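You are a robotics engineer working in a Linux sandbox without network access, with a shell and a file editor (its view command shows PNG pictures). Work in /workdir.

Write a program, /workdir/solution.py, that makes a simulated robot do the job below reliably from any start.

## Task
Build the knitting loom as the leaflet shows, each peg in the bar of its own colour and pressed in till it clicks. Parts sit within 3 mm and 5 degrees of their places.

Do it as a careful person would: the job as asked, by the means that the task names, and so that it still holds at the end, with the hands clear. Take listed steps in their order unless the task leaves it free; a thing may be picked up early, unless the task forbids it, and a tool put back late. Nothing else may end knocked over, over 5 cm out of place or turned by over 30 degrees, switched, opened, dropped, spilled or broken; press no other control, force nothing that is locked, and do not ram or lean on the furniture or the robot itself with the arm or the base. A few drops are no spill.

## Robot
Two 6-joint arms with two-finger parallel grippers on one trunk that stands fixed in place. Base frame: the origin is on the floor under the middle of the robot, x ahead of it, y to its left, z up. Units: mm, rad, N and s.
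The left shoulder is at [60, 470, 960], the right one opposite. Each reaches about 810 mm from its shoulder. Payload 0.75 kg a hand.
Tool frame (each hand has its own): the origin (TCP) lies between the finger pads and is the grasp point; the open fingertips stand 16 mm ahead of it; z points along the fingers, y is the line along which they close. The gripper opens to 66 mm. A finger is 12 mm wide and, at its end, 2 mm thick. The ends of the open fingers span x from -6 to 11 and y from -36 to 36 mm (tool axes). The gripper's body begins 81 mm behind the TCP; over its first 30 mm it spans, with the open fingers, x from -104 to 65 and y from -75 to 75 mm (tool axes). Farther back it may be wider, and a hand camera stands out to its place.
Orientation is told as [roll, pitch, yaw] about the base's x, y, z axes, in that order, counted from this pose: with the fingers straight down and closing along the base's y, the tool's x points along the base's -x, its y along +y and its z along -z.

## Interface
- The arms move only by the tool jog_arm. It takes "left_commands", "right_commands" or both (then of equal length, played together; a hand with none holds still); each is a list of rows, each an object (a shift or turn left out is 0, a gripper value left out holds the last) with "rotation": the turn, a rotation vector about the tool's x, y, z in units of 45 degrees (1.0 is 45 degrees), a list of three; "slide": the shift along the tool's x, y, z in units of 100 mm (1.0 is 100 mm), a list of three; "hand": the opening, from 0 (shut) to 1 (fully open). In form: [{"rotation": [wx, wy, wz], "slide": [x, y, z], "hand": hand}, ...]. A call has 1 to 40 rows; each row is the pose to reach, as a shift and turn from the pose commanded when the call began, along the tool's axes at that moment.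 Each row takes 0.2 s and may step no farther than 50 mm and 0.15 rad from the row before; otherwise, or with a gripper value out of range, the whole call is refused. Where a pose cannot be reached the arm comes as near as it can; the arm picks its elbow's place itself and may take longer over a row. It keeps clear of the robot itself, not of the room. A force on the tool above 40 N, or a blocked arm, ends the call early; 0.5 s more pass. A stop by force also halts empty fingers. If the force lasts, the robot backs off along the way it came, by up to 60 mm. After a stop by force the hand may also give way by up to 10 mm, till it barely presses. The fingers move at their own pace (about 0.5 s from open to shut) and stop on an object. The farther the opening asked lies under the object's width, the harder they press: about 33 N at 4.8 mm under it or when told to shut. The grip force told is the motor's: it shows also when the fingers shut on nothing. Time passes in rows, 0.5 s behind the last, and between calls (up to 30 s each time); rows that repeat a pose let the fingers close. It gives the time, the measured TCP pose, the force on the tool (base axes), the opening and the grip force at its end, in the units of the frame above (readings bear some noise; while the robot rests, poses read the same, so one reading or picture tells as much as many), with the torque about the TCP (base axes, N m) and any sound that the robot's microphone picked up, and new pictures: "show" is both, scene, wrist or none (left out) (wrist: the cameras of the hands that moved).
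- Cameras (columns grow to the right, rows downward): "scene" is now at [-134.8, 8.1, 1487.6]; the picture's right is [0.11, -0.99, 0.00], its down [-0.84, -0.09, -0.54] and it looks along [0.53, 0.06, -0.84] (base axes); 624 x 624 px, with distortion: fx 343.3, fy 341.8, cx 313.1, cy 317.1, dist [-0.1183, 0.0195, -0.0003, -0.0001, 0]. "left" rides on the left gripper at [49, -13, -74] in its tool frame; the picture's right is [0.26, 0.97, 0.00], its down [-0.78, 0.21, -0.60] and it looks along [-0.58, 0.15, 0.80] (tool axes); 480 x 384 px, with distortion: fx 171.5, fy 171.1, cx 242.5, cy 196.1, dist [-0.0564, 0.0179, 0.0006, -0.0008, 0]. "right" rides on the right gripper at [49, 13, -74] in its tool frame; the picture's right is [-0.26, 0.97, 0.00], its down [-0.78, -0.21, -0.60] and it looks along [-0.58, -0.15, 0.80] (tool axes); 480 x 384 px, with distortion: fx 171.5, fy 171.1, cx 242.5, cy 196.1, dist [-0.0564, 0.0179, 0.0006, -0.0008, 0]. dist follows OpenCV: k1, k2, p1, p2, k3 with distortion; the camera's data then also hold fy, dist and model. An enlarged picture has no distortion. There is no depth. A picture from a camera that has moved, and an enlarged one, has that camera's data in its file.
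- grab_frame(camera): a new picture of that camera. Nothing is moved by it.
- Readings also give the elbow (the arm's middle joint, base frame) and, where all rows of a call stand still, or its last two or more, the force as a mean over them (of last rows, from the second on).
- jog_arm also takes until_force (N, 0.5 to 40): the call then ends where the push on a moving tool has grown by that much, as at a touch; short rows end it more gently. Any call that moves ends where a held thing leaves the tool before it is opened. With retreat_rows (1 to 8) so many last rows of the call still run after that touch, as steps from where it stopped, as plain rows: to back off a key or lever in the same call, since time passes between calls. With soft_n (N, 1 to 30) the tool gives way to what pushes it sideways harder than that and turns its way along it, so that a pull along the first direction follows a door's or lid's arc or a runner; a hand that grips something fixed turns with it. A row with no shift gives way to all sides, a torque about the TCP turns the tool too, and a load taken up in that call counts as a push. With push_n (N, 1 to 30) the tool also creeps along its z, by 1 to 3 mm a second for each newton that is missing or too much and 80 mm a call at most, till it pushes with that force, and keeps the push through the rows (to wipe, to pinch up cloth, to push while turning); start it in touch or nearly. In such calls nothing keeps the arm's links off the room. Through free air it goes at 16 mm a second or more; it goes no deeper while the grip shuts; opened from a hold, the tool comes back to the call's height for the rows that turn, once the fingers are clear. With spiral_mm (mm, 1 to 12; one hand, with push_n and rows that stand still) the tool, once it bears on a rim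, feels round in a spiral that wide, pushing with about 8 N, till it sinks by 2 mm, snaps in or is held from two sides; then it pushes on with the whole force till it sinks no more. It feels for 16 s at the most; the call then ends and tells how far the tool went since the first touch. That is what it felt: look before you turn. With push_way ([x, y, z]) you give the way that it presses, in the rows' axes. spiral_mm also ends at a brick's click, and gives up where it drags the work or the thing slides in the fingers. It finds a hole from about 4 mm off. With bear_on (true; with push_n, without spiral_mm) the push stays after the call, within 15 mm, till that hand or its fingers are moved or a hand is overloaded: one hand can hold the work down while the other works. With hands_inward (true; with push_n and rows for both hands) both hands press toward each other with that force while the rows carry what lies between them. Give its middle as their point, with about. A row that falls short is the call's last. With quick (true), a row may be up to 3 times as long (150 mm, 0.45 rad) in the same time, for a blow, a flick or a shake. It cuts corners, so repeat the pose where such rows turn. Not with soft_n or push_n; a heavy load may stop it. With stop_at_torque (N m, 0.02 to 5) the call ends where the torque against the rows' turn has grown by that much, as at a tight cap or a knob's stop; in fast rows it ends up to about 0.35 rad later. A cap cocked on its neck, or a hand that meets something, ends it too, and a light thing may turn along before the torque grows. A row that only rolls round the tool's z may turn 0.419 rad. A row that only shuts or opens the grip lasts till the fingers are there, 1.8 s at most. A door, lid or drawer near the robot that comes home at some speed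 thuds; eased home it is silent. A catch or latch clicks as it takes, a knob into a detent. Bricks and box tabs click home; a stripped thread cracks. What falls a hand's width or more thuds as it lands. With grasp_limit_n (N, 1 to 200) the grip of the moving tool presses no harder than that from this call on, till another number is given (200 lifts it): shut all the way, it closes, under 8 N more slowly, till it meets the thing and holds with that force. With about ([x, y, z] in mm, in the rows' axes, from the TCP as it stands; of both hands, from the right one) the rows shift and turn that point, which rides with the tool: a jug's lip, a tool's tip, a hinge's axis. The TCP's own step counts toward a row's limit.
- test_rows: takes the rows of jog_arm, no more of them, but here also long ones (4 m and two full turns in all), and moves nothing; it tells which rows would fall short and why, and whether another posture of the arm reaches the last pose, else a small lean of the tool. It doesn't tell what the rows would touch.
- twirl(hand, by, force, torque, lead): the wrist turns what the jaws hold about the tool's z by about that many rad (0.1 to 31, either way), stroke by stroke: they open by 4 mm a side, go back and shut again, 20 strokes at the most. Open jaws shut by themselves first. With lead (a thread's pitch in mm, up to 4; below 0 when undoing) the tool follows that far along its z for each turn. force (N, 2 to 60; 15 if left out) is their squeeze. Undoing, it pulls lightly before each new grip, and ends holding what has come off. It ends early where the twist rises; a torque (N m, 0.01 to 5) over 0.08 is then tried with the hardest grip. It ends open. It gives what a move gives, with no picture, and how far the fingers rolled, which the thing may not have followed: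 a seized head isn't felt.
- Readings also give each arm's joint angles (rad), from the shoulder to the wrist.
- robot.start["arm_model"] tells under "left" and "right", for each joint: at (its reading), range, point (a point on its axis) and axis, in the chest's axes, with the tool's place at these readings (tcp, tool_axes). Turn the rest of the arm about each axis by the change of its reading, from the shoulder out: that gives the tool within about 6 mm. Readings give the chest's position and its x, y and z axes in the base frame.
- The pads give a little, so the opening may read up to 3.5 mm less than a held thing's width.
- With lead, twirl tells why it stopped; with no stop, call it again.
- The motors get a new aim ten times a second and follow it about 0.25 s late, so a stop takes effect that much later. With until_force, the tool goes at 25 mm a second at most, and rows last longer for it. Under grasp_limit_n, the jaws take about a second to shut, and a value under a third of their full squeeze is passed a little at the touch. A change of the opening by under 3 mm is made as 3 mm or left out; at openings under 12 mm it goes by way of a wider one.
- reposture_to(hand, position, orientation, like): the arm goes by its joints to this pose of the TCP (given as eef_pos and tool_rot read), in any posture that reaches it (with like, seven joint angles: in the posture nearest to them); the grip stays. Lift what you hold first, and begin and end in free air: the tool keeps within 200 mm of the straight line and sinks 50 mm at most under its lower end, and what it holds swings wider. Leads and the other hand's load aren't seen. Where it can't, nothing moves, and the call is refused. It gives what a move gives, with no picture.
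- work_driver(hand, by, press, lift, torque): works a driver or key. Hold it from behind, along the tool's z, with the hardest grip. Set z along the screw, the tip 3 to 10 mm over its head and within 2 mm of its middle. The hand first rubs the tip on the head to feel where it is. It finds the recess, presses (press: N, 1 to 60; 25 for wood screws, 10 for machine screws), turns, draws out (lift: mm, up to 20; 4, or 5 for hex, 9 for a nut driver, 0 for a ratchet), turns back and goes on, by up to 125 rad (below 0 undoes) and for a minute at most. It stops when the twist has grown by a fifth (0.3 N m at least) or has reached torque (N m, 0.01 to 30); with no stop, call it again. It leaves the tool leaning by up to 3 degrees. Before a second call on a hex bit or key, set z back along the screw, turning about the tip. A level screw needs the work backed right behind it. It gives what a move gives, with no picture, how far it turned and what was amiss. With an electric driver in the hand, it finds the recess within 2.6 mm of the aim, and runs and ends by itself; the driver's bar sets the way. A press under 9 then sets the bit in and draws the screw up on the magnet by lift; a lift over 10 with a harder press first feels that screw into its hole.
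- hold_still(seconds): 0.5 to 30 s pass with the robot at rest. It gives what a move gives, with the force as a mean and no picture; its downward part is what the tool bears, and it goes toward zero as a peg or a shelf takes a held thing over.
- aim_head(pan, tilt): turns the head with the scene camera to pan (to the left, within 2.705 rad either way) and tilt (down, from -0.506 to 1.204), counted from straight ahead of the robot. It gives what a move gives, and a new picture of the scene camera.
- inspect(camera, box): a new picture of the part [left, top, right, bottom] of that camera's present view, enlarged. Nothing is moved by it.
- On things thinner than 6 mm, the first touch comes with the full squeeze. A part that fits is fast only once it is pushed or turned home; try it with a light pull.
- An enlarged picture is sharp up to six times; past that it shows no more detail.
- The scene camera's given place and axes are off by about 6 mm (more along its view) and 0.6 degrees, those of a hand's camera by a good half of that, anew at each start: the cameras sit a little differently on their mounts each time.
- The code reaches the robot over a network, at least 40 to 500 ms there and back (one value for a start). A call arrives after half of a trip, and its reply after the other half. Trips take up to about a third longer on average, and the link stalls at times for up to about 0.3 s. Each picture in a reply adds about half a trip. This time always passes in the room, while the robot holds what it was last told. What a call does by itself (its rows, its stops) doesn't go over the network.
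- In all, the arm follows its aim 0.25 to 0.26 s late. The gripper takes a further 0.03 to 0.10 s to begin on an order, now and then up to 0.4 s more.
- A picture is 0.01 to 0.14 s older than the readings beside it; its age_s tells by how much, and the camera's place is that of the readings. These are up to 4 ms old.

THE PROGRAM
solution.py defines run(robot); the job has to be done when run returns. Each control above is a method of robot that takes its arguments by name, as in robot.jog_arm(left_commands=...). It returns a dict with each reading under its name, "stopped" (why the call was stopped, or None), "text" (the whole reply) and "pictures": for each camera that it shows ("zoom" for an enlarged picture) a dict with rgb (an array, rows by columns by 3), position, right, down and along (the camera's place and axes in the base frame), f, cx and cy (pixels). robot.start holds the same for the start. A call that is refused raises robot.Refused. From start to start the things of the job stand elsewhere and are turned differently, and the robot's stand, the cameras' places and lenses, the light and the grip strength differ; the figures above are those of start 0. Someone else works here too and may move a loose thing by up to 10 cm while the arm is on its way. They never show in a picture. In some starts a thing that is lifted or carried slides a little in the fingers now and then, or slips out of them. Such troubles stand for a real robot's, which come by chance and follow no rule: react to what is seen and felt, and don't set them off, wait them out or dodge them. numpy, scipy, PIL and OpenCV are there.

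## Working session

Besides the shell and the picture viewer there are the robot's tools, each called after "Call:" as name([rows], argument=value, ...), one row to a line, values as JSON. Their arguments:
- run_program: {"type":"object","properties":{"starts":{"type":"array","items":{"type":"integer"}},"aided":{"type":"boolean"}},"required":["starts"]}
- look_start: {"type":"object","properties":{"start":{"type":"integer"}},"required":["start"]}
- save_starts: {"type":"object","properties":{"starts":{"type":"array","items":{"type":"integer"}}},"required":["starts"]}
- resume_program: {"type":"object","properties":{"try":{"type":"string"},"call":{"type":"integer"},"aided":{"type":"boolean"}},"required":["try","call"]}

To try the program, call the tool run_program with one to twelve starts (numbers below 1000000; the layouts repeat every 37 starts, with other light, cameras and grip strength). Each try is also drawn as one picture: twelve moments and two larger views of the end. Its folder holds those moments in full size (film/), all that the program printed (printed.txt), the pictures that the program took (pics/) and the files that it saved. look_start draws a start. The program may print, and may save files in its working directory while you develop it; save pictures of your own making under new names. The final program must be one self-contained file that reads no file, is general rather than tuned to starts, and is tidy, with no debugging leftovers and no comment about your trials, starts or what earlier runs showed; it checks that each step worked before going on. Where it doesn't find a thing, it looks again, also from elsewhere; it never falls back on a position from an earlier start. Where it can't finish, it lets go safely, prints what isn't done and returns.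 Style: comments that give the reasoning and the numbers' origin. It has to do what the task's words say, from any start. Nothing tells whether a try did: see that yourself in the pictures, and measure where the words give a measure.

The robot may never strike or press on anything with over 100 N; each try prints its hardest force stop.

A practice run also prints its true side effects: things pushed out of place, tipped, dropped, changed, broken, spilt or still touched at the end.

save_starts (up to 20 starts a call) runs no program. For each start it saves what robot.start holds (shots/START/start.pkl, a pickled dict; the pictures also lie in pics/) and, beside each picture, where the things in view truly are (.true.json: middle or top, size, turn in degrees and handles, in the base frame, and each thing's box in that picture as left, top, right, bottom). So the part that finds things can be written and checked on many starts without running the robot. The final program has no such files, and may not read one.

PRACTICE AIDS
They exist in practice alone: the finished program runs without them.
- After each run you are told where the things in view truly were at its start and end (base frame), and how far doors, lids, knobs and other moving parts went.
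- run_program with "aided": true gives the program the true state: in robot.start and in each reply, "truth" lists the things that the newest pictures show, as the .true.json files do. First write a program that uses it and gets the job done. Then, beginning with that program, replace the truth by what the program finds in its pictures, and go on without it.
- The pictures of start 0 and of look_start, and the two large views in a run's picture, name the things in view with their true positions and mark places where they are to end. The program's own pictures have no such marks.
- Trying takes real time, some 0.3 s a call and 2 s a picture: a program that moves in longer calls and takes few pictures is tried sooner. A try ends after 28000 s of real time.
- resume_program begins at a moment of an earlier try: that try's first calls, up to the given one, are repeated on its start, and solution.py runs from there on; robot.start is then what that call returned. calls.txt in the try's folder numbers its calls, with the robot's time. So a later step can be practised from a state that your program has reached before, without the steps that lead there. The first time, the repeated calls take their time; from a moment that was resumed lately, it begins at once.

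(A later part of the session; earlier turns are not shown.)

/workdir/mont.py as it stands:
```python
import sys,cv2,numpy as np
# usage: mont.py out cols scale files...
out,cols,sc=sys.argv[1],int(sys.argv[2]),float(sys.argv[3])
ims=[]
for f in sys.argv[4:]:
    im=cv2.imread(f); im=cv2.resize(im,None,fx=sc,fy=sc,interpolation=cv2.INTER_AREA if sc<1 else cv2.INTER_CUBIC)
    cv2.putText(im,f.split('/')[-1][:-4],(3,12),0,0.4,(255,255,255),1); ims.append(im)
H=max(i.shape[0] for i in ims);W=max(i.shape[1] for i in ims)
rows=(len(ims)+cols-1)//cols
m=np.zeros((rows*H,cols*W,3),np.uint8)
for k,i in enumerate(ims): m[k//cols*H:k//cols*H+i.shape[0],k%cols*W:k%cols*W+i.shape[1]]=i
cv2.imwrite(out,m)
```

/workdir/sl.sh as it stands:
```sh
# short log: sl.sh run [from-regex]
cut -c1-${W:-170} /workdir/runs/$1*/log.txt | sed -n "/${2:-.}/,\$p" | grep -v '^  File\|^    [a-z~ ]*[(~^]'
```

Call:
run_program(starts=[0,5,10,11,12,14,17,19,38,40,44,53], aided=true)

```text
start 0: the program ran to its end; ended at 899 s after 453 calls; force stops 0; side effects: none; picture: runs/033_start0/film.png
truly, at the start (base frame, mm): loom bar middle [474.0, 150.0, 749.0], turned -15.0 degrees; loom bar middle [476.0, 72.0, 749.0], turned -2.0 degrees; loom bar middle [304.0, 123.0, 749.0], turned 87.0 degrees; loom bar middle [624.0, 114.0, 749.0], turned 85.0 degrees; loom peg middle [442.0, -87.0, 770.0], turned 92.0 degrees; loom peg middle [550.0, -83.0, 770.0], turned 92.0 degrees; loom peg middle [405.0, -50.0, 770.0], turned 92.0 degrees; loom peg middle [513.0, -47.0, 770.0], turned 92.0 degrees; loom peg middle [477.0, -48.0, 770.0], turned 92.0 degrees; loom peg middle [585.0, -44.0, 770.0], turned 92.0 degrees; loom peg middle [514.0, -85.0, 770.0], turned 92.0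 degrees; loom peg middle [586.0, -82.0, 770.0], turned 92.0 degrees; loom peg middle [441.0, -49.0, 770.0], turned 92.0 degrees; loom peg middle [478.0, -86.0, 770.0], turned 92.0 degrees; loom peg middle [549.0, -46.0, 770.0], turned 92.0 degrees; loom peg middle [406.0, -88.0, 770.0], turned 92.0 degrees
truly, at the end (base frame, mm): loom bar middle [351.0, 99.0, 749.0], turned 33.0 degrees; loom bar middle [401.0, 24.0, 749.0], turned 33.0 degrees; loom bar middle [338.0, 37.0, 749.0], turned 124.0 degrees; loom bar middle [413.0, 86.0, 749.0], turned 124.0 degrees; loom peg middle [313.0, 74.0, 768.0], turned 115.0 degrees; loom peg middle [363.0, 107.0, 768.0], turned 115.0 degrees; loom peg middle [438.0, 49.0, 768.0], turned 84.0 degrees; loom peg middle [413.0, 32.0, 768.0], turned 102.0 degrees; loom peg middle [388.0, 123.0, 768.0], turned 143.0 degrees; loom peg middle [338.0, 91.0, 768.0], turned 102.0 degrees; loom peg middle [363.0, -1.0, 768.0], turned 108.0 degrees; loom peg middle [388.0, 16.0, 768.0], turned 82.0 degrees; loom peg middle [330.0, 50.0, 768.0], turned 116.0 degrees; loom peg middle [346.0, 25.0, 768.0], turned 80.0 degrees; loom peg middle [405.0, 98.0, 768.0], turned 114.0 degrees; loom peg middle [422.0, 73.0, 768.0], turned 109.0 degrees
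The loom is built: four bars joined and twelve pegs clicked in.

start 5: the program ran to its end; ended at 1059 s after 634 calls; force stops 0; side effects: none; picture: runs/033_start5/film.png
truly, at the start (base frame, mm): loom bar middle [448.0, 144.0, 749.0], turned 5.0 degrees; loom bar middle [474.0, 37.0, 749.0], turned -9.0 degrees; loom bar middle [316.0, 83.0, 749.0], turned 120.0 degrees; loom bar middle [600.0, 141.0, 749.0], turned 97.0 degrees; loom peg middle [412.0, -91.0, 770.0], turned 89.0 degrees; loom peg middle [520.0, -92.0, 770.0], turned 89.0 degrees; loom peg middle [377.0, -53.0, 770.0], turned 89.0 degrees; loom peg middle [485.0, -54.0, 770.0], turned 89.0 degrees; loom peg middle [449.0, -53.0, 770.0], turned 89.0 degrees; loom peg middle [557.0, -55.0, 770.0], turned 89.0 degrees; loom peg middle [484.0, -92.0, 770.0], turned 89.0 degrees; loom peg middle [556.0, -93.0, 770.0], turned 89.0 degrees; loom peg middle [413.0, -53.0, 770.0], turned 89.0 degrees; loom peg middle [448.0, -91.0, 770.0], turned 89.0 degrees; loom peg middle [521.0, -54.0, 770.0], turned 89.0 degrees; loom peg middle [376.0, -91.0, 770.0], turned 89.0 degrees
truly, at the end (base frame, mm): loom bar middle [349.0, 109.0, 749.0], turned -1.0 degrees; loom bar middle [348.0, 19.0, 749.0], turned -1.0 degrees; loom bar middle [304.0, 65.0, 749.0], turned -91.0 degrees; loom bar middle [393.0, 63.0, 749.0], turned 89.0 degrees; loom peg middle [364.0, 109.0, 768.0], turned 73.0 degrees; loom peg middle [304.0, 110.0, 768.0], turned 126.0 degrees; loom peg middle [333.0, 20.0, 768.0], turned 107.0 degrees; loom peg middle [393.0, 18.0, 768.0], turned 95.0 degrees; loom peg middle [394.0, 108.0, 768.0], turned 140.0 degrees; loom peg middle [334.0, 109.0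, 768.0], turned 159.0 degrees; loom peg middle [303.0, 20.0, 768.0], turned 111.0 degrees; loom peg middle [363.0, 19.0, 768.0], turned 103.0 degrees; loom peg middle [304.0, 80.0, 768.0], turned 110.0 degrees; loom peg middle [303.0, 50.0, 768.0], turned 114.0 degrees; loom peg middle [394.0, 78.0, 768.0], turned 105.0 degrees; loom peg middle [393.0, 48.0, 768.0], turned 117.0 degrees
Looking again: cannot make out the teal bar.
Looking again: the yellow bar does not go into its place.
The loom is built: four bars joined and twelve pegs clicked in.

start 10: the program ran to its end; ended at 780 s after 476 calls; force stops 0; side effects: none; picture: runs/033_start10/film.png
truly, at the start (base frame, mm): loom bar middle [451.0, 160.0, 749.0], turned -23.0 degrees; loom bar middle [443.0, 66.0, 749.0], turned 22.0 degrees; loom bar middle [325.0, 88.0, 749.0], turned 113.0 degrees; loom bar middle [557.0, 88.0, 749.0], turned 104.0 degrees; loom peg middle [336.0, -64.0, 770.0], turned 85.0 degrees; loom peg middle [443.0, -73.0, 770.0], turned 85.0 degrees; loom peg middle [303.0, -23.0, 770.0], turned 85.0 degrees; loom peg middle [411.0, -32.0, 770.0], turned 85.0 degrees; loom peg middle [375.0, -29.0, 770.0], turned 85.0 degrees; loom peg middle [482.0, -38.0, 770.0], turned 85.0 degrees; loom peg middle [408.0, -70.0, 770.0], turned 85.0 degrees; loom peg middle [479.0, -76.0, 770.0], turned 85.0 degrees; loom peg middle [339.0, -26.0, 770.0], turned 85.0 degrees; loom peg middle [372.0, -67.0, 770.0], turned 85.0 degrees; loom peg middle [447.0, -35.0, 770.0], turned 85.0 degrees; loom peg middle [300.0, -61.0, 770.0], turned 85.0 degrees
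truly, at the end (base frame, mm): loom bar middle [365.0, 126.0, 749.0], turned -8.0 degrees; loom bar middle [354.0, 37.0, 749.0], turned -8.0 degrees; loom bar middle [315.0, 88.0, 749.0], turned 83.0 degrees; loom bar middle [404.0, 75.0, 749.0], turned 83.0 degrees; loom peg middle [321.0, 132.0, 768.0], turned 141.0 degrees; loom peg middle [350.0, 128.0, 768.0], turned 88.0 degrees; loom peg middle [399.0, 31.0, 768.0], turned 92.0 degrees; loom peg middle [310.0, 43.0, 768.0], turned 73.0 degrees; loom peg middle [410.0, 120.0, 768.0], turned 78.0 degrees; loom peg middle [380.0, 124.0, 768.0], turned 108.0 degrees; loom peg middle [339.0, 39.0, 768.0], turned 126.0 degrees; loom peg middle [369.0, 35.0, 768.0], turned 86.0 degrees; loom peg middle [317.0, 103.0, 768.0], turned 82.0 degrees; loom peg middle [313.0, 73.0, 768.0], turned 81.0 degrees; loom peg middle [406.0, 90.0, 768.0], turned 84.0 degrees; loom peg middle [402.0, 61.0, 768.0], turned 66.0 degrees
The loom is built: four bars joined and twelve pegs clicked in.

start 11: the program ran to its end; ended at 1463 s after 785 calls; force stops 0; side effects: none; picture: runs/033_start11/film.png
truly, at the start (base frame, mm): loom bar middle [432.0, 172.0, 749.0], turned -6.0 degrees; loom bar middle [484.0, 72.0, 749.0], turned 28.0 degrees; loom bar middle [368.0, 65.0, 749.0], turned 72.0 degrees; loom bar middle [603.0, 138.0, 749.0], turned 107.0 degrees; loom peg middle [356.0, -73.0, 770.0], turned 88.0 degrees; loom peg middle [464.0, -77.0, 770.0], turned 88.0 degrees; loom peg middle [321.0, -34.0, 770.0], turned 88.0 degrees; loom peg middle [429.0, -38.0, 770.0], turned 88.0 degrees; loom peg middle [393.0, -37.0, 770.0], turned 88.0 degrees; loom peg middle [501.0, -40.0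, 770.0], turned 88.0 degrees; loom peg middle [428.0, -76.0, 770.0], turned 88.0 degrees; loom peg middle [500.0, -78.0, 770.0], turned 88.0 degrees; loom peg middle [357.0, -35.0, 770.0], turned 88.0 degrees; loom peg middle [392.0, -75.0, 770.0], turned 88.0 degrees; loom peg middle [465.0, -39.0, 770.0], turned 88.0 degrees; loom peg middle [320.0, -72.0, 770.0], turned 88.0 degrees
truly, at the end (base frame, mm): loom bar middle [378.0, 133.0, 749.0], turned -17.0 degrees; loom bar middle [352.0, 47.0, 749.0], turned -17.0 degrees; loom bar middle [322.0, 103.0, 749.0], turned 73.0 degrees; loom bar middle [408.0, 76.0, 749.0], turned 73.0 degrees; loom peg middle [335.0, 146.0, 768.0], turned 82.0 degrees; loom peg middle [393.0, 128.0, 768.0], turned 95.0 degrees; loom peg middle [395.0, 33.0, 768.0], turned 97.0 degrees; loom peg middle [309.0, 60.0, 768.0], turned 53.0 degrees; loom peg middle [421.0, 120.0, 768.0], turned 90.0 degrees; loom peg middle [364.0, 137.0, 768.0], turned 145.0 degrees; loom peg middle [338.0, 51.0, 768.0], turned 117.0 degrees; loom peg middle [367.0, 42.0, 768.0], turned 82.0 degrees; loom peg middle [327.0, 117.0, 768.0], turned 115.0 degrees; loom peg middle [318.0, 88.0, 768.0], turned 83.0 degrees; loom peg middle [413.0, 91.0, 768.0], turned 103.0 degrees; loom peg middle [404.0, 62.0, 768.0], turned 104.0 degrees
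Looking again: the purple bar does not go into its place.
Looking again: the purple bar does not go into its place.
Looking again: the teal peg does not find its hole.
The loom is built: four bars joined and twelve pegs clicked in.

start 12: the program ran to its end; ended at 1111 s after 659 calls; force stops 0; side effects: none; picture: runs/033_start12/film.png
truly, at the start (base frame, mm): loom bar middle [462.0, 144.0, 749.0], turned 1.0 degrees; loom bar middle [433.0, 75.0, 749.0], turned 26.0 degrees; loom bar middle [326.0, 46.0, 749.0], turned 76.0 degrees; loom bar middle [617.0, 112.0, 749.0], turned 114.0 degrees; loom peg middle [441.0, -72.0, 770.0], turned 79.0 degrees; loom peg middle [413.0, -28.0, 770.0], turned 79.0 degrees; loom peg middle [519.0, -49.0, 770.0], turned 79.0 degrees; loom peg middle [484.0, -42.0, 770.0], turned 79.0 degrees; loom peg middle [512.0, -86.0, 770.0], turned 79.0 degrees; loom peg middle [583.0, -100.0, 770.0], turned 79.0 degrees; loom peg middle [448.0, -35.0, 770.0], turned 79.0 degrees; loom peg middle [477.0, -79.0, 770.0], turned 79.0 degrees; loom peg middle [406.0, -66.0, 770.0], turned 79.0 degrees; loom leaflet middle [492.0, 325.0, 873.0], turned 6.0 degrees; peg holder middle [498.0, -64.0, 750.0], turned -11.0 degrees
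truly, at the end (base frame, mm): loom bar middle [350.0, 122.0, 749.0], turned 0.0 degrees; loom bar middle [351.0, 32.0, 749.0], turned 0.0 degrees; loom bar middle [305.0, 78.0, 749.0], turned 91.0 degrees; loom bar middle [395.0, 77.0, 749.0], turned 91.0 degrees; loom peg middle [365.0, 122.0, 768.0], turned 69.0 degrees; loom peg middle [305.0, 122.0, 768.0], turned 115.0 degrees; loom peg middle [306.0, 32.0, 768.0], turned 87.0 degrees; loom peg middle [396.0, 32.0, 768.0], turned 91.0 degrees; loom peg middle [395.0, 122.0, 768.0], turned 108.0 degrees; loom peg middle [335.0, 122.0, 768.0], turned 91.0 degrees; loom peg middle [336.0, 32.0, 768.0], turned 100.0 degrees; loom peg middle [366.0, 32.0, 768.0], turned 64.0 degrees; loom peg middle [305.0, 92.0, 768.0], turned 109.0 degrees; loom peg middle [306.0, 63.0, 768.0], turned 105.0 degrees; loom peg middle [395.0, 92.0, 768.0], turned 87.0 degrees; loom peg middle [395.0, 62.0, 768.0], turned 99.0 degrees
Looking again: cannot make out the pink bar.
Looking again: cannot make out the pink bar.
The loom is built: four bars joined and twelve pegs clicked in.

start 14: the program ran to its end; ended at 920 s after 536 calls; force stops 0; side effects: none; picture: runs/033_start14/film.png
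truly, at the start (base frame, mm): loom bar middle [466.0, 155.0, 749.0], turned -22.0 degrees; loom bar middle [483.0, 83.0, 749.0], turned -1.0 degrees; loom bar middle [325.0, 43.0, 749.0], turned 117.0 degrees; loom bar middle [589.0, 62.0, 749.0], turned 79.0 degrees; loom peg middle [375.0, -116.0, 770.0], turned 96.0 degrees; loom peg middle [482.0, -104.0, 770.0], turned 96.0 degrees; loom peg middle [335.0, -83.0, 770.0], turned 96.0 degrees; loom peg middle [442.0, -71.0, 770.0], turned 96.0 degrees; loom peg middle [407.0, -75.0, 770.0], turned 96.0 degrees; loom peg middle [514.0, -63.0, 770.0], turned 96.0 degrees; loom peg middle [447.0, -108.0, 770.0], turned 96.0 degrees; loom peg middle [518.0, -100.0, 770.0], turned 96.0 degrees; loom peg middle [371.0, -79.0, 770.0], turned 96.0 degrees; loom peg middle [411.0, -112.0, 770.0], turned 96.0 degrees; loom peg middle [478.0, -67.0, 770.0], turned 96.0 degrees; loom peg middle [339.0, -120.0, 770.0], turned 96.0 degrees
truly, at the end (base frame, mm): loom bar middle [382.0, 100.0, 749.0], turned -25.0 degrees; loom bar middle [345.0, 18.0, 749.0], turned -25.0 degrees; loom bar middle [323.0, 78.0, 749.0], turned 65.0 degrees; loom bar middle [404.0, 39.0, 749.0], turned 65.0 degrees; loom peg middle [369.0, 106.0, 768.0], turned 78.0 degrees; loom peg middle [396.0, 93.0, 768.0], turned 121.0 degrees; loom peg middle [331.0, 24.0, 768.0], turned 77.0 degrees; loom peg middle [304.0, 37.0, 768.0], turned 109.0 degrees; loom peg middle [423.0, 80.0, 768.0], turned 138.0 degrees; loom peg middle [342.0, 119.0, 768.0], turned 137.0 degrees; loom peg middle [358.0, 11.0, 768.0], turned 133.0 degrees; loom peg middle [385.0, -2.0, 768.0], turned 112.0 degrees; loom peg middle [317.0, 64.0, 768.0], turned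 128.0 degrees; loom peg middle [329.0, 91.0, 768.0], turned 138.0 degrees; loom peg middle [410.0, 53.0, 768.0], turned 109.0 degrees; loom peg middle [398.0, 26.0, 768.0], turned 74.0 degrees
The loom is built: four bars joined and twelve pegs clicked in.

start 17: the program ran to its end; ended at 834 s after 515 calls; force stops 0; side effects: none; picture: runs/033_start17/film.png
truly, at the start (base frame, mm): loom bar middle [486.0, 156.0, 749.0], turned 30.0 degrees; loom bar middle [483.0, 61.0, 749.0], turned -7.0 degrees; loom bar middle [304.0, 40.0, 749.0], turned 73.0 degrees; loom bar middle [629.0, 116.0, 749.0], turned 65.0 degrees; loom peg middle [465.0, -101.0, 770.0], turned 103.0 degrees; loom peg middle [571.0, -78.0, 770.0], turned 103.0 degrees; loom peg middle [422.0, -72.0, 770.0], turned 103.0 degrees; loom peg middle [527.0, -48.0, 770.0], turned 103.0 degrees; loom peg middle [492.0, -56.0, 770.0], turned 103.0 degrees; loom peg middle [598.0, -33.0, 770.0], turned 103.0 degrees; loom peg middle [536.0, -85.0, 770.0], turned 103.0 degrees; loom peg middle [606.0, -70.0, 770.0], turned 103.0 degrees; loom peg middle [457.0, -64.0, 770.0], turned 103.0 degrees; loom peg middle [500.0, -93.0, 770.0], turned 103.0 degrees; loom peg middle [562.0, -41.0, 770.0], turned 103.0 degrees; loom peg middle [430.0, -109.0, 770.0], turned 103.0 degrees
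truly, at the end (base frame, mm): loom bar middle [372.0, 124.0, 749.0], turned -10.0 degrees; loom bar middle [358.0, 35.0, 749.0], turned -10.0 degrees; loom bar middle [321.0, 87.0, 749.0], turned 81.0 degrees; loom bar middle [409.0, 72.0, 749.0], turned -99.0 degrees; loom peg middle [386.0, 121.0, 768.0], turned 121.0 degrees; loom peg middle [416.0, 116.0, 768.0], turned 128.0 degrees; loom peg middle [314.0, 42.0, 768.0], turned 108.0 degrees; loom peg middle [373.0, 32.0, 768.0], turned 103.0 degrees; loom peg middle [327.0, 131.0, 768.0], turned 135.0 degrees; loom peg middle [357.0, 126.0, 768.0], turned 144.0 degrees; loom peg middle [402.0, 28.0, 768.0], turned 118.0 degrees; loom peg middle [343.0, 37.0, 768.0], turned 147.0 degrees; loom peg middle [318.0, 72.0, 768.0], turned 122.0 degrees; loom peg middle [323.0, 102.0, 768.0], turned 140.0 degrees; loom peg middle [411.0, 87.0, 768.0], turned 120.0 degrees; loom peg middle [407.0, 57.0, 768.0], turned 120.0 degrees
The loom is built: four bars joined and twelve pegs clicked in.

start 19: the program ran to its end; ended at 857 s after 479 calls; force stops 0; side effects: none; picture: runs/033_start19/film.png
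truly, at the start (base frame, mm): loom bar middle [442.0, 201.0, 749.0], turned 0.0 degrees; loom bar middle [430.0, 87.0, 749.0], turned 16.0 degrees; loom bar middle [305.0, 77.0, 749.0], turned 101.0 degrees; loom bar middle [624.0, 86.0, 749.0], turned 106.0 degrees; loom peg middle [411.0, -109.0, 770.0], turned 93.0 degrees; loom peg middle [519.0, -103.0, 770.0], turned 93.0 degrees; loom peg middle [373.0, -73.0, 770.0], turned 93.0 degrees; loom peg middle [481.0, -67.0, 770.0], turned 93.0 degrees; loom peg middle [445.0, -69.0, 770.0], turned 93.0 degrees; loom peg middle [553.0, -63.0, 770.0], turned 93.0 degrees; loom peg middle [483.0, -105.0, 770.0], turned 93.0 degrees; loom peg middle [555.0, -101.0, 770.0], turned 93.0 degrees; loom peg middle [409.0, -71.0, 770.0], turned 93.0 degrees; loom peg middle [447.0, -107.0, 770.0], turned 93.0 degrees; loom peg middle [517.0, -65.0, 770.0], turned 93.0 degrees; loom peg middle [375.0, -111.0, 770.0], turned 93.0 degrees
truly, at the end (base frame, mm): loom bar middle [394.0, 109.0, 749.0], turned -27.0 degrees; loom bar middle [353.0, 29.0, 749.0], turned -27.0 degrees; loom bar middle [334.0, 89.0, 749.0], turned 63.0 degrees; loom bar middle [414.0, 48.0, 749.0], turned 63.0 degrees; loom peg middle [381.0, 116.0, 768.0], turned 132.0 degrees; loom peg middle [434.0, 89.0, 768.0], turned 120.0 degrees; loom peg middle [340.0, 36.0, 768.0], turned 91.0 degrees; loom peg middle [313.0, 49.0, 768.0], turned 113.0 degrees; loom peg middle [354.0, 130.0, 768.0], turned 131.0 degrees; loom peg middle [407.0, 102.0, 768.0], turned 107.0 degrees; loom peg middle [393.0, 8.0, 768.0], turned 106.0 degrees; loom peg middle [367.0, 22.0, 768.0], turned 118.0 degrees; loom peg middle [340.0, 103.0, 768.0], turned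 88.0 degrees; loom peg middle [327.0, 76.0, 768.0], turned 109.0 degrees; loom peg middle [420.0, 62.0, 768.0], turned 106.0 degrees; loom peg middle [407.0, 35.0, 768.0], turned 85.0 degrees
The loom is built: four bars joined and twelve pegs clicked in.

start 38: the program ran to its end; ended at 896 s after 566 calls; force stops 0; side effects: none; picture: runs/033_start38/film.png
truly, at the start (base frame, mm): loom bar middle [419.0, 169.0, 749.0], turned 27.0 degrees; loom bar middle [469.0, 56.0, 749.0], turned 9.0 degrees; loom bar middle [305.0, 89.0, 749.0], turned 101.0 degrees; loom bar middle [575.0, 41.0, 749.0], turned 86.0 degrees; loom peg middle [370.0, -88.0, 770.0], turned 91.0 degrees; loom peg middle [478.0, -85.0, 770.0], turned 91.0 degrees; loom peg middle [333.0, -51.0, 770.0], turned 91.0 degrees; loom peg middle [441.0, -48.0, 770.0], turned 91.0 degrees; loom peg middle [405.0, -49.0, 770.0], turned 91.0 degrees; loom peg middle [513.0, -46.0, 770.0], turned 91.0 degrees; loom peg middle [442.0, -86.0, 770.0], turned 91.0 degrees; loom peg middle [514.0, -84.0, 770.0], turned 91.0 degrees; loom peg middle [369.0, -50.0, 770.0], turned 91.0 degrees; loom peg middle [406.0, -87.0, 770.0], turned 91.0 degrees; loom peg middle [477.0, -47.0, 770.0], turned 91.0 degrees; loom peg middle [334.0, -89.0, 770.0], turned 91.0 degrees
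truly, at the end (base frame, mm): loom bar middle [367.0, 109.0, 749.0], turned -9.0 degrees; loom bar middle [353.0, 20.0, 749.0], turned -9.0 degrees; loom bar middle [316.0, 71.0, 749.0], turned 81.0 degrees; loom bar middle [404.0, 57.0, 749.0], turned 81.0 degrees; loom peg middle [323.0, 116.0, 768.0], turned 142.0 degrees; loom peg middle [382.0, 106.0, 768.0], turned 113.0 degrees; loom peg middle [397.0, 13.0, 768.0], turned 103.0 degrees; loom peg middle [308.0, 27.0, 768.0], turned 104.0 degrees; loom peg middle [411.0, 101.0, 768.0], turned 104.0 degrees; loom peg middle [352.0, 111.0, 768.0], turned 151.0 degrees; loom peg middle [338.0, 22.0, 768.0], turned 126.0 degrees; loom peg middle [368.0, 17.0, 768.0], turned 90.0 degrees; loom peg middle [318.0, 86.0, 768.0], turned 103.0 degrees; loom peg middle [314.0, 57.0, 768.0], turned 98.0 degrees; loom peg middle [407.0, 72.0, 768.0], turned 102.0 degrees; loom peg middle [402.0, 42.0, 768.0], turned 78.0 degrees
The loom is built: four bars joined and twelve pegs clicked in.

start 40: the program ran to its end; ended at 928 s after 536 calls; force stops 0; side effects: none; picture: runs/033_start40/film.png
truly, at the start (base frame, mm): loom bar middle [460.0, 190.0, 749.0], turned 9.0 degrees; loom bar middle [464.0, 98.0, 749.0], turned -32.0 degrees; loom bar middle [332.0, 165.0, 749.0], turned 84.0 degrees; loom bar middle [611.0, 116.0, 749.0], turned 85.0 degrees; loom peg middle [457.0, -103.0, 770.0], turned 106.0 degrees; loom peg middle [561.0, -73.0, 770.0], turned 106.0 degrees; loom peg middle [412.0, -76.0, 770.0], turned 106.0 degrees; loom peg middle [516.0, -47.0, 770.0], turned 106.0 degrees; loom peg middle [482.0, -56.0, 770.0], turned 106.0 degrees; loom peg middle [586.0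, -27.0, 770.0], turned 106.0 degrees; loom peg middle [527.0, -83.0, 770.0], turned 106.0 degrees; loom peg middle [596.0, -64.0, 770.0], turned 106.0 degrees; loom peg middle [447.0, -66.0, 770.0], turned 106.0 degrees; loom peg middle [492.0, -93.0, 770.0], turned 106.0 degrees; loom peg middle [551.0, -37.0, 770.0], turned 106.0 degrees; loom peg middle [423.0, -113.0, 770.0], turned 106.0 degrees
truly, at the end (base frame, mm): loom bar middle [383.0, 85.0, 749.0], turned -26.0 degrees; loom bar middle [346.0, 3.0, 749.0], turned -26.0 degrees; loom bar middle [324.0, 63.0, 749.0], turned 66.0 degrees; loom bar middle [405.0, 24.0, 749.0], turned 66.0 degrees; loom peg middle [396.0, 78.0, 768.0], turned 143.0 degrees; loom peg middle [423.0, 65.0, 768.0], turned 123.0 degrees; loom peg middle [305.0, 22.0, 768.0], turned 105.0 degrees; loom peg middle [359.0, -4.0, 768.0], turned 87.0 degrees; loom peg middle [342.0, 104.0, 768.0], turned 133.0 degrees; loom peg middle [369.0, 91.0, 768.0], turned 133.0 degrees; loom peg middle [386.0, -17.0, 768.0], turned 121.0 degrees; loom peg middle [332.0, 9.0, 768.0], turned 128.0 degrees; loom peg middle [330.0, 77.0, 768.0], turned 121.0 degrees; loom peg middle [317.0, 50.0, 768.0], turned 122.0 degrees; loom peg middle [398.0, 11.0, 768.0], turned 124.0 degrees; loom peg middle [411.0, 38.0, 768.0], turned 103.0 degrees
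The loom is built: four bars joined and twelve pegs clicked in.

start 44: the program ran to its end; ended at 963 s after 556 calls; force stops 0; side effects: none; picture: runs/033_start44/film.png
truly, at the start (base frame, mm): loom bar middle [456.0, 178.0, 749.0], turned 1.0 degrees; loom bar middle [489.0, 83.0, 749.0], turned -2.0 degrees; loom bar middle [306.0, 193.0, 749.0], turned 105.0 degrees; loom bar middle [608.0, 100.0, 749.0], turned 105.0 degrees; loom peg middle [388.0, -87.0, 770.0], turned 99.0 degrees; loom peg middle [495.0, -71.0, 770.0], turned 99.0 degrees; loom peg middle [347.0, -55.0, 770.0], turned 99.0 degrees; loom peg middle [453.0, -39.0, 770.0], turned 99.0 degrees; loom peg middle [418.0, -44.0, 770.0], turned 99.0 degrees; loom peg middle [525.0, -28.0, 770.0], turned 99.0 degrees; loom peg middle [459.0, -76.0, 770.0], turned 99.0 degrees; loom peg middle [530.0, -65.0, 770.0], turned 99.0 degrees; loom peg middle [382.0, -50.0, 770.0], turned 99.0 degrees; loom peg middle [424.0, -82.0, 770.0], turned 99.0 degrees; loom peg middle [489.0, -33.0, 770.0], turned 99.0 degrees; loom peg middle [353.0, -93.0, 770.0], turned 99.0 degrees
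truly, at the end (base frame, mm): loom bar middle [350.0, 125.0, 749.0], turned 1.0 degrees; loom bar middle [354.0, 35.0, 749.0], turned 2.0 degrees; loom bar middle [307.0, 79.0, 749.0], turned 92.0 degrees; loom bar middle [397.0, 81.0, 749.0], turned 92.0 degrees; loom peg middle [335.0, 125.0, 768.0], turned 154.0 degrees; loom peg middle [305.0, 124.0, 768.0], turned 138.0 degrees; loom peg middle [339.0, 35.0, 768.0], turned 85.0 degrees; loom peg middle [309.0, 34.0, 768.0], turned 116.0 degrees; loom peg middle [395.0, 126.0, 768.0], turned 85.0 degrees; loom peg middle [365.0, 126.0, 768.0], turned 135.0 degrees; loom peg middle [399.0, 36.0, 768.0], turned 112.0 degrees; loom peg middle [369.0, 36.0, 768.0], turned 107.0 degrees; loom peg middle [308.0, 64.0, 768.0], turned 111.0 degrees; loom peg middle [307.0, 94.0, 768.0], turned 115.0 degrees; loom peg middle [396.0, 96.0, 768.0], turned 113.0 degrees; loom peg middle [398.0, 66.0, 768.0], turned 130.0 degrees
Looking again: cannot make out the teal bar.
The loom is built: four bars joined and twelve pegs clicked in.

start 53: the program ran to its end; ended at 1372 s after 861 calls; force stops 0; side effects: none; picture: runs/033_start53/film.png
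truly, at the start (base frame, mm): loom bar middle [429.0, 170.0, 749.0], turned 10.0 degrees; loom bar middle [454.0, 94.0, 749.0], turned -15.0 degrees; loom bar middle [333.0, 23.0, 749.0], turned 64.0 degrees; loom bar middle [610.0, 101.0, 749.0], turned 91.0 degrees; loom peg middle [384.0, -115.0, 770.0], turned 92.0 degrees; loom peg middle [492.0, -111.0, 770.0], turned 92.0 degrees; loom peg middle [347.0, -79.0, 770.0], turned 92.0 degrees; loom peg middle [455.0, -75.0, 770.0], turned 92.0 degrees; loom peg middle [419.0, -76.0, 770.0], turned 92.0 degrees; loom peg middle [527.0, -72.0, 770.0], turned 92.0 degrees; loom peg middle [456.0, -113.0, 770.0], turned 92.0 degrees; loom peg middle [528.0, -110.0, 770.0], turned 92.0 degrees; loom peg middle [383.0, -77.0, 770.0], turned 92.0 degrees; loom peg middle [420.0, -114.0, 770.0], turned 92.0 degrees; loom peg middle [491.0, -73.0, 770.0], turned 92.0 degrees; loom peg middle [348.0, -117.0, 770.0], turned 92.0 degrees
truly, at the end (base frame, mm): loom bar middle [361.0, 100.0, 749.0], turned -6.0 degrees; loom bar middle [353.0, 11.0, 749.0], turned -6.0 degrees; loom bar middle [312.0, 60.0, 749.0], turned 85.0 degrees; loom bar middle [401.0, 51.0, 749.0], turned 85.0 degrees; loom peg middle [346.0, 102.0, 768.0], turned 150.0 degrees; loom peg middle [316.0, 105.0, 768.0], turned 135.0 degrees; loom peg middle [338.0, 12.0, 768.0], turned 76.0 degrees; loom peg middle [308.0, 15.0, 768.0], turned 105.0 degrees; loom peg middle [405.0, 96.0, 768.0], turned 91.0 degrees; loom peg middle [376.0, 99.0, 768.0], turned 116.0 degrees; loom peg middle [367.0, 9.0, 768.0], turned 96.0 degrees; loom peg middle [397.0, 6.0, 768.0], turned 108.0 degrees; loom peg middle [313.0, 75.0, 768.0], turned 123.0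 degrees; loom peg middle [311.0, 45.0, 768.0], turned 121.0 degrees; loom peg middle [403.0, 66.0, 768.0], turned 115.0 degrees; loom peg middle [400.0, 36.0, 768.0], turned 122.0 degrees
Looking again: cannot make out the purple bar.
Looking again: the purple bar does not go into its place.
Looking again: cannot make out the purple bar.
The loom is built: four bars joined and twelve pegs clicked in.
```

```bash
cd /workdir; cp -r src /tmp/src_033
cat > summ.sh <<'E'
# one line per start: bar moves and counts
for d in /workdir/runs/$1*; do echo "${d##*_}: $(grep -o '^pick_bar c[0-9]* t[0-9]* [a-z]*\|PRINT Looking\|choose_aside\|choose_bar_grasp r\|False strain' $d/log.txt | sed 's/pick_bar c[0-9]* t[0-9]* //; s/PRINT Looking/!/; s/choose_aside/>/; s/choose_bar_grasp r/(R)/; s/False strain/~/' | tr '\n' ' ' | sed 's/ >/>/g; s/ (R/(R/g; s/ ~/~/g') | pink $(grep 'check_bars \[1[],]' $d/log.txt | awk '{v=$(NF-2); if (v<8 && (v-p>.15||p-v>.15)) printf "%.1f ", v; p=v}')| NO $(grep -c '^ v.* NO ' $d/log.txt) $(tail -1 $d/log.txt)"; done
E
sh summ.sh 033
```

```text
start0: yellow> teal pink yellow purple~> purple  | pink 1.1 0.9 0.4 | NO 0 END calls 453 clock 897.9 real 903
start10: yellow> teal pink pink yellow purple  | pink 1.6 1.1 1.9 0.6 | NO 0 END calls 476 clock 778.9 real 834
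start11: yellow> teal pink pink pink yellow purple !> !> yellow> yellow purple !  | pink 1.4 1.7 1.5 5.1 1.8 1.2 0.7 | NO 2 END calls 785 clock 1461.8 real 1556
start12: yellow> teal yellow(R)> pink pink yellow(R) !> pink yellow(R) !> yellow(R) purple~> purple  | pink 1.3 2.2 1.4 1.6 1.2 | NO 6 END calls 659 clock 1110.2 real 1107
start14: yellow> pink> teal pink pink yellow purple~> purple  | pink 1.2 0.9 0.5 | NO 1 END calls 536 clock 919.3 real 941
start17: yellow> teal pink pink yellow purple~> purple  | pink 1.7 1.2 0.5 | NO 2 END calls 515 clock 833.9 real 880
start19: yellow> pink> teal pink yellow purple~> purple  | pink 1.1 0.3 0.5 | NO 0 END calls 479 clock 856.0 real 906
start38: yellow> teal pink pink yellow purple~> purple  | pink 2.7 1.4 1.9 0.2 | NO 0 END calls 566 clock 895.5 real 976
start40: yellow> teal pink pink yellow purple~> purple  | pink 1.7 1.3 0.4 | NO 0 END calls 536 clock 927.0 real 970
start44: yellow> teal pink pink yellow !> pink yellow purple~> purple  | pink 1.4 1.2 2.3 1.6 1.8 0.5 | NO 3 END calls 556 clock 961.7 real 1001
start5: yellow> teal ! teal pink pink pink yellow !> pink pink yellow purple  | pink 1.5 2.0 1.7 2.8 2.4 1.2 1.6 0.4 | NO 2 END calls 634 clock 1058.5 real 1080
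start53: yellow> teal pink pink pink yellow purple~> purple ! yellow> yellow purple !> !> yellow> pink yellow purple  | pink 1.2 2.2 1.6 2.0 0.7 0.9 5.5 2.9 1.0 0.4 | NO 6 END calls 861 clock 1371.2 real 1439
```

```bash
cd /workdir && for s in 5 12 44 53; do echo "== $s"; grep -B5 -A4 'PRINT Looking again: cannot' runs/033_start$s/log.txt | cut -c1-175 | grep -v 'TEXT\|^survey'; done
```

```text
== 5
      check_bars [] 75.85 31.06 99.37 108.10 
pick_bar c35 t62 teal bar
      choose_bar_grasp left [ 3.  0. 20.] z[ 0.  0. -1.] y[0. 1. 0.] True strain 0.0 
 v010 c38 l wide w NO [11.9 15.5  0.6 -1.   1.9 -2.2] tealbarb 323:0.00  
 v011 c38 l FIRST w NO [11.9 15.5  0.6 -1.   1.9 -2.2] tealbarb 323:0.00  
PRINT Looking again: cannot make out the teal bar.
 v012 c41 h wide z OK [-2.   0.2  5.8 -0.6  0.3 -0.2] tealbarb 314:0.00 pinkbarb 307:0.98 yellowbb 315:0.99 purplebb 326:0.97 racka 1732:0.78 ODD tealbarb 314:0.00 
      seek teal bar True 431.2 116.1 5.5 316:0.18 (0.7s)
 v013 c41 h close z OK [-2.   0.2  5.8 -0.6  0.3 -0.2] tealbarb 317:0.98 pinkbarb 307:0.98 yellowbb 316:0.99 purplebb 326:0.97 racka 1732:0.79  
== 12
 v052 c157 r close z OK [14.5  8.  -1.9  0.9  0.7  1.1] pinkbarb 233:0.48 yellowbb 173:0.95  grip [-4.7  0.1 22.8] [-17.  -0. -55.]
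      miss 0.72 h6.9 a0.6 F[-0. -1.  7.] w19.3 lag[-1.8  3.7  8.8] 
 v053 c159 r close z NO [14.5  8.  -1.9  0.9  0.7  1.1] pinkbarb 230:0.05 yellowbb 204:0.89  grip [-4.7  0.1 22.8] [-17.  -0. -55.]
 v054 c160 r wide w NO [14.5  8.  -1.9  0.9  0.7  1.1] pinkbarb 231:0.37 yellowbb 210:0.84  grip [-4.7  0.1 22.8] [-17.  -0. -55.]
 v055 c160 r FIRST w NO [14.5  8.  -1.9  0.9  0.7  1.1] pinkbarb 232:0.39 yellowbb 211:0.87  grip [-4.7  0.1 22.8] [-17.  -0. -55.]
PRINT Looking again: cannot make out the pink bar.
 v056 c164 h wide z OK [ 3.5  1.6 -6.6 -0.5  0.4 -0.8] tealbarb 311:0.81 pinkbarb 311:0.96 purplebb 323:0.83 racka 1702:0.82  
 v057 c165 h close z OK [ 3.6  1.6 -6.5 -0.5  0.3 -0.8] tealbarb 310:0.94 pinkbarb 318:0.93 purplebb 0:0.50 racka 746:0.84  
      check_bars [1] 0.46 2.21 442.71 252.71 
--
 v080 c230 r close z OK [13.9  9.9 -1.   0.7  0.5  0.8] pinkbarb 235:0.59 yellowbb 179:0.78  grip [-4.6 -0.1 23.3] [-17.   0. -55.]
      miss 0.38 h7.5 a0.6 F[-0.  1.  6.] w19.3 lag[-1.6  4.1  8.9] 
 v081 c232 r close z NO [13.9  9.9 -1.   0.7  0.5  0.8] pinkbarb 226:0.04 yellowbb 203:0.85  grip [-4.6 -0.1 23.3] [-17.   0. -55.]
 v082 c233 r wide w NO [13.9  9.9 -1.   0.7  0.5  0.8] pinkbarb 229:0.35 yellowbb 213:0.90  grip [-4.6 -0.1 23.3] [-17.   0. -55.]
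 v083 c233 r FIRST w NO [13.9  9.9 -1.   0.7  0.5  0.8] pinkbarb 229:0.38 yellowbb 213:0.92  grip [-4.6 -0.1 23.3] [-17.   0. -55.]
PRINT Looking again: cannot make out the pink bar.
 v084 c237 h wide z OK [ 3.6  2.9 -6.4 -0.5  0.4 -1.2] tealbarb 314:0.81 pinkbarb 316:0.97 purplebb 323:0.82 racka 1703:0.84  
 v085 c238 h close z OK [ 3.8  2.9 -6.4 -0.5  0.3 -1.2] tealbarb 308:0.95 pinkbarb 318:0.93 purplebb 0:0.50 racka 746:0.83 ODD racka 746:0.83 
      check_bars [1] 1.84 1.60 444.65 252.52 
== 44
 v043 c128 l close z OK [15.9 -4.8 -2.2  2.5 -0.4 -1.4] tealbarb 211:0.76 yellowbb 151:0.98  grip [ 3.   0.1 18.8] [  0.  -0. -57.]
      miss 2.00 h7.4 a0.2 F[-3.  1.  8.] w18.9 lag[-2.8  5.3 -7.2] 
 v044 c130 l close z NO [15.9 -4.8 -2.2  2.5 -0.4 -1.4] tealbarb 194:0.28 yellowbb 174:0.97  grip [ 3.   0.1 18.8] [  0.  -0. -57.]
 v045 c131 l wide w NO [15.9 -4.8 -2.2  2.5 -0.4 -1.4] tealbarb 195:0.33 yellowbb 194:0.99  grip [ 3.   0.1 18.8] [  0.  -0. -57.]
 v046 c131 l FIRST w NO [15.9 -4.8 -2.2  2.5 -0.4 -1.4] tealbarb 215:0.20 yellowbb 148:0.99  grip [ 3.   0.1 18.8] [  0.  -0. -57.]
PRINT Looking again: cannot make out the teal bar.
 v047 c135 h wide z OK [ 4.8 -0.7 -9.2  0.7  0.4  0.4] tealbarb 315:0.98 pinkbarb 319:0.99 purplebb 325:0.91 racka 1769:0.84  
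 v048 c136 h close z OK [ 5.1 -0.5 -9.7  0.7  0.4  0.4] tealbarb 311:0.99 pinkbarb 318:0.96 purplebb 0:0.50 racka 1227:0.86  
      check_bars [1] 0.46 2.26 406.41 236.65 
== 53
      check_bars [1, 2, 3] 3.51 2.04 0.12 79.77 
pick_bar c232 t369 purple bar
      choose_bar_grasp left [ 2.51  0.   20.96] z[ 0.15  0.   -0.99] y[0. 1. 0.] True strain 0.0 
 v086 c235 l wide w NO [11.5  3.8 -3.2  2.  -0.2 -0.9] purplebb 307:0.02  
 v087 c235 l FIRST w NO [11.5  3.8 -3.2  2.  -0.2 -0.9] purplebb 296:0.17  
PRINT Looking again: cannot make out the purple bar.
 v088 c238 h wide z OK [ 3.1 -1.1 -2.9  0.1  0.5 -0.3] tealbarb 256:0.91 pinkbarb 265:0.88 yellowbb 261:0.96 purplebb 303:0.01 racka 1763:0.83 ODD purplebb 303:0.01 
      seek purple bar True 495.0 40.1 -82.6 276:0.35 (1.0s)
 v089 c238 h close z OK [ 3.1 -1.1 -3.   0.1  0.5 -0.3] tealbarb 255:0.91 pinkbarb 264:0.88 yellowbb 263:0.96 purplebb 312:0.98 racka 1763:0.83  
--
lay_bar c373 t583 left
      locate [17.9  3.4  2.4  1.3 -1.6 -1.3] (3.2s)
 v144 c378 l wide w NO [17.9  3.4  2.4  1.3 -1.6 -1.3] purplebb 140:0.26  grip [-3.3  2.8 26.6] [-23.   0. -52.]
      seek_held 157:0.39 [-2.31  3.2  27.23] x[-51.75   3.47  24.36] z[-24.39   0.26 -51.85] w19.1 
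 v145 c378 l FIRST w NO [17.9  3.4  2.4  1.3 -1.6 -1.3] purplebb 140:0.28  grip [-2.3  3.2 27.2] [-24.   0. -52.]
PRINT Looking again: cannot make out the purple bar.
 v146 c382 h wide z OK [ 4.3 -2.2 -2.8  0.1  0.5 -0.1] tealbarb 254:0.94 pinkbarb 264:0.88 yellowbb 266:0.96 racka 1766:0.82  
 v147 c383 h close z OK [ 4.6 -1.9 -2.9  0.1  0.5 -0.1] tealbarb 250:0.94 pinkbarb 260:0.90 yellowbb 281:0.91 racka 1192:0.83  
      check_bars [1] 7.50 5.55 0.07 469.36 
```

```bash
cd /workdir && python3 mont.py m.png 3 0.75 runs/033_start12/v051.jpg runs/033_start12/v052.jpg runs/033_start12/v054.jpg runs/033_start44/v043.jpg runs/033_start44/v045.jpg runs/033_start53/v144.jpg; for a in "12 c14" "44 c1[12]" ; do set -- $a; W=150 sh sl.sh 033_start$1 "^lay_bar $2" | head -24; done
```

```text
lay_bar c144 t246 right
 v047 c147 r wide w OK [14.2  8.1  1.2  1.2  1.3  1.1] pinkbarb 233:0.92 yellowbb 214:0.86  grip [-4.6 -0.2 23.1] [-17.   0. -55.]
 v048 c149 r close z OK [14.4  8.2  1.   0.8  1.1  1.1] pinkbarb 233:0.80 yellowbb 182:0.75  grip [-4.8 -0.  23. ] [-17.   0. -55.]
      miss 1.03 h20.9 a0.4 F[2. 4. 3.] w19.3 lag[-1.8  3.3  8.8] 
 v049 c151 r close z OK [14.5  8.1  0.6  0.6  0.9  1.1] pinkbarb 233:0.74 yellowbb 160:0.79  grip [-4.7  0.  22.8] [-17.  -0. -55.]
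      miss 0.95 h22.2 a0.4 F[1. 4. 2.] w19.3 lag[-1.6  3.7  8.6] 
 v050 c153 r close z OK [14.3  8.2  0.7  0.6  0.9  1.1] pinkbarb 232:0.86 yellowbb 172:0.96  grip [-4.7  0.1 22.8] [-17.  -0. -55.]
      miss 0.23 h21.9 a0.3 F[2. 3. 3.] w19.3 lag[-1.8  3.7  8.8] 
 v051 c155 r close z OK [14.5  8.2  0.6  0.6  0.9  1.1] pinkbarb 235:0.78 yellowbb 180:0.95  grip [-4.7  0.1 22.8] [-17.  -0. -55.]
      miss 0.73 h12.2 a0.3 F[1. 4. 2.] w19.3 lag[-1.8  3.7  8.8] 
 v052 c157 r close z OK [14.5  8.  -1.9  0.9  0.7  1.1] pinkbarb 233:0.48 yellowbb 173:0.95  grip [-4.7  0.1 22.8] [-17.  -0. -55.]
      miss 0.72 h6.9 a0.6 F[-0. -1.  7.] w19.3 lag[-1.8  3.7  8.8] 
 v053 c159 r close z NO [14.5  8.  -1.9  0.9  0.7  1.1] pinkbarb 230:0.05 yellowbb 204:0.89  grip [-4.7  0.1 22.8] [-17.  -0. -55.]
 v054 c160 r wide w NO [14.5  8.  -1.9  0.9  0.7  1.1] pinkbarb 231:0.37 yellowbb 210:0.84  grip [-4.7  0.1 22.8] [-17.  -0. -55.]
 v055 c160 r FIRST w NO [14.5  8.  -1.9  0.9  0.7  1.1] pinkbarb 232:0.39 yellowbb 211:0.87  grip [-4.7  0.1 22.8] [-17.  -0. -55.]
PRINT Looking again: cannot make out the pink bar.
survey c160 t266
 v056 c164 h wide z OK [ 3.5  1.6 -6.6 -0.5  0.4 -0.8] tealbarb 311:0.81 pinkbarb 311:0.96 purplebb 323:0.83 racka 1702:0.82  
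 v057 c165 h close z OK [ 3.6  1.6 -6.5 -0.5  0.3 -0.8] tealbarb 310:0.94 pinkbarb 318:0.93 purplebb 0:0.50 racka 746:0.84  
      check_bars [1] 0.46 2.21 442.71 252.71 
      choose_aside 352.0 -80.0 -25.2 (0.3s)
lay_bar c165 t275 right
      locate [10.2  9.6 -2.2 -0.2  2.1  1.2] (3.5s)
 v058 c170 r wide w OK [10.2  9.5 -2.2 -0.2  2.1  1.2] yellowbb 214:0.94  grip [-4.6 -0.1 22.8] [-17.  -0. -55.]
lay_bar c117 t200 left
 v039 c120 l wide w OK [16.  -5.6 -1.1  2.4 -0.4 -1.5] tealbarb 224:0.96 yellowbb 202:0.95  grip [ 3.1 -0.  19.1] [  0.  -0. -57.]
 v040 c122 l close z OK [15.9 -5.5 -1.2  2.5 -0.5 -1.5] tealbarb 221:0.96 yellowbb 146:0.98  grip [ 3.   0.  18.8] [  0.  -0. -57.]
      miss 1.17 h21.8 a0.4 F[ 1. -2.  3.] w18.9 lag[-2.8  5.5 -7.2] 
 v041 c124 l close z OK [15.9 -5.5 -1.5  2.5 -0.5 -1.5] tealbarb 214:0.97 yellowbb 132:0.98  grip [ 3.   0.  18.8] [  0.  -0. -57.]
      miss 0.31 h21.7 a0.2 F[ 1. -3.  2.] w18.9 lag[-2.8  5.3 -7.2] 
 v042 c126 l close z OK [16.  -5.5 -1.5  2.5 -0.4 -1.5] tealbarb 210:0.98 yellowbb 150:0.98  grip [ 3.   0.  18.8] [  0.  -0. -57.]
      miss 0.78 h12.6 a0.2 F[-0. -1.  3.] w18.9 lag[-2.8  5.3 -7.2] 
 v043 c128 l close z OK [15.9 -4.8 -2.2  2.5 -0.4 -1.4] tealbarb 211:0.76 yellowbb 151:0.98  grip [ 3.   0.1 18.8] [  0.  -0. -57.]
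      miss 2.00 h7.4 a0.2 F[-3.  1.  8.] w18.9 lag[-2.8  5.3 -7.2] 
 v044 c130 l close z NO [15.9 -4.8 -2.2  2.5 -0.4 -1.4] tealbarb 194:0.28 yellowbb 174:0.97  grip [ 3.   0.1 18.8] [  0.  -0. -57.]
 v045 c131 l wide w NO [15.9 -4.8 -2.2  2.5 -0.4 -1.4] tealbarb 195:0.33 yellowbb 194:0.99  grip [ 3.   0.1 18.8] [  0.  -0. -57.]
 v046 c131 l FIRST w NO [15.9 -4.8 -2.2  2.5 -0.4 -1.4] tealbarb 215:0.20 yellowbb 148:0.99  grip [ 3.   0.1 18.8] [  0.  -0. -57.]
PRINT Looking again: cannot make out the teal bar.
survey c131 t218
 v047 c135 h wide z OK [ 4.8 -0.7 -9.2  0.7  0.4  0.4] tealbarb 315:0.98 pinkbarb 319:0.99 purplebb 325:0.91 racka 1769:0.84  
 v048 c136 h close z OK [ 5.1 -0.5 -9.7  0.7  0.4  0.4] tealbarb 311:0.99 pinkbarb 318:0.96 purplebb 0:0.50 racka 1227:0.86  
      check_bars [1] 0.46 2.26 406.41 236.65 
      choose_aside 364.0 256.0 -0.4 (0.4s)
lay_bar c136 t227 left
      locate [15.2 -9.3 -0.4  2.1  0.9 -1.1] (2.6s)
 v049 c141 l wide w OK [15.2 -9.3 -0.4  2.1  0.9 -1.1] yellowbb 201:0.99  grip [ 3.9 -0.2 18.5] [ -4.  -0. -57.]
 v050 c143 l close z OK [15.2 -9.3 -0.4  2.1  0.9 -1.1] yellowbb 201:0.99  grip [ 3.8 -0.1 18.5] [ -4.  -0. -57.]
      miss 1.48 h5.5 a0.2 F[ 1. -2.  4.] w18.9 lag[-3.2  5.1 -6. ] 
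```

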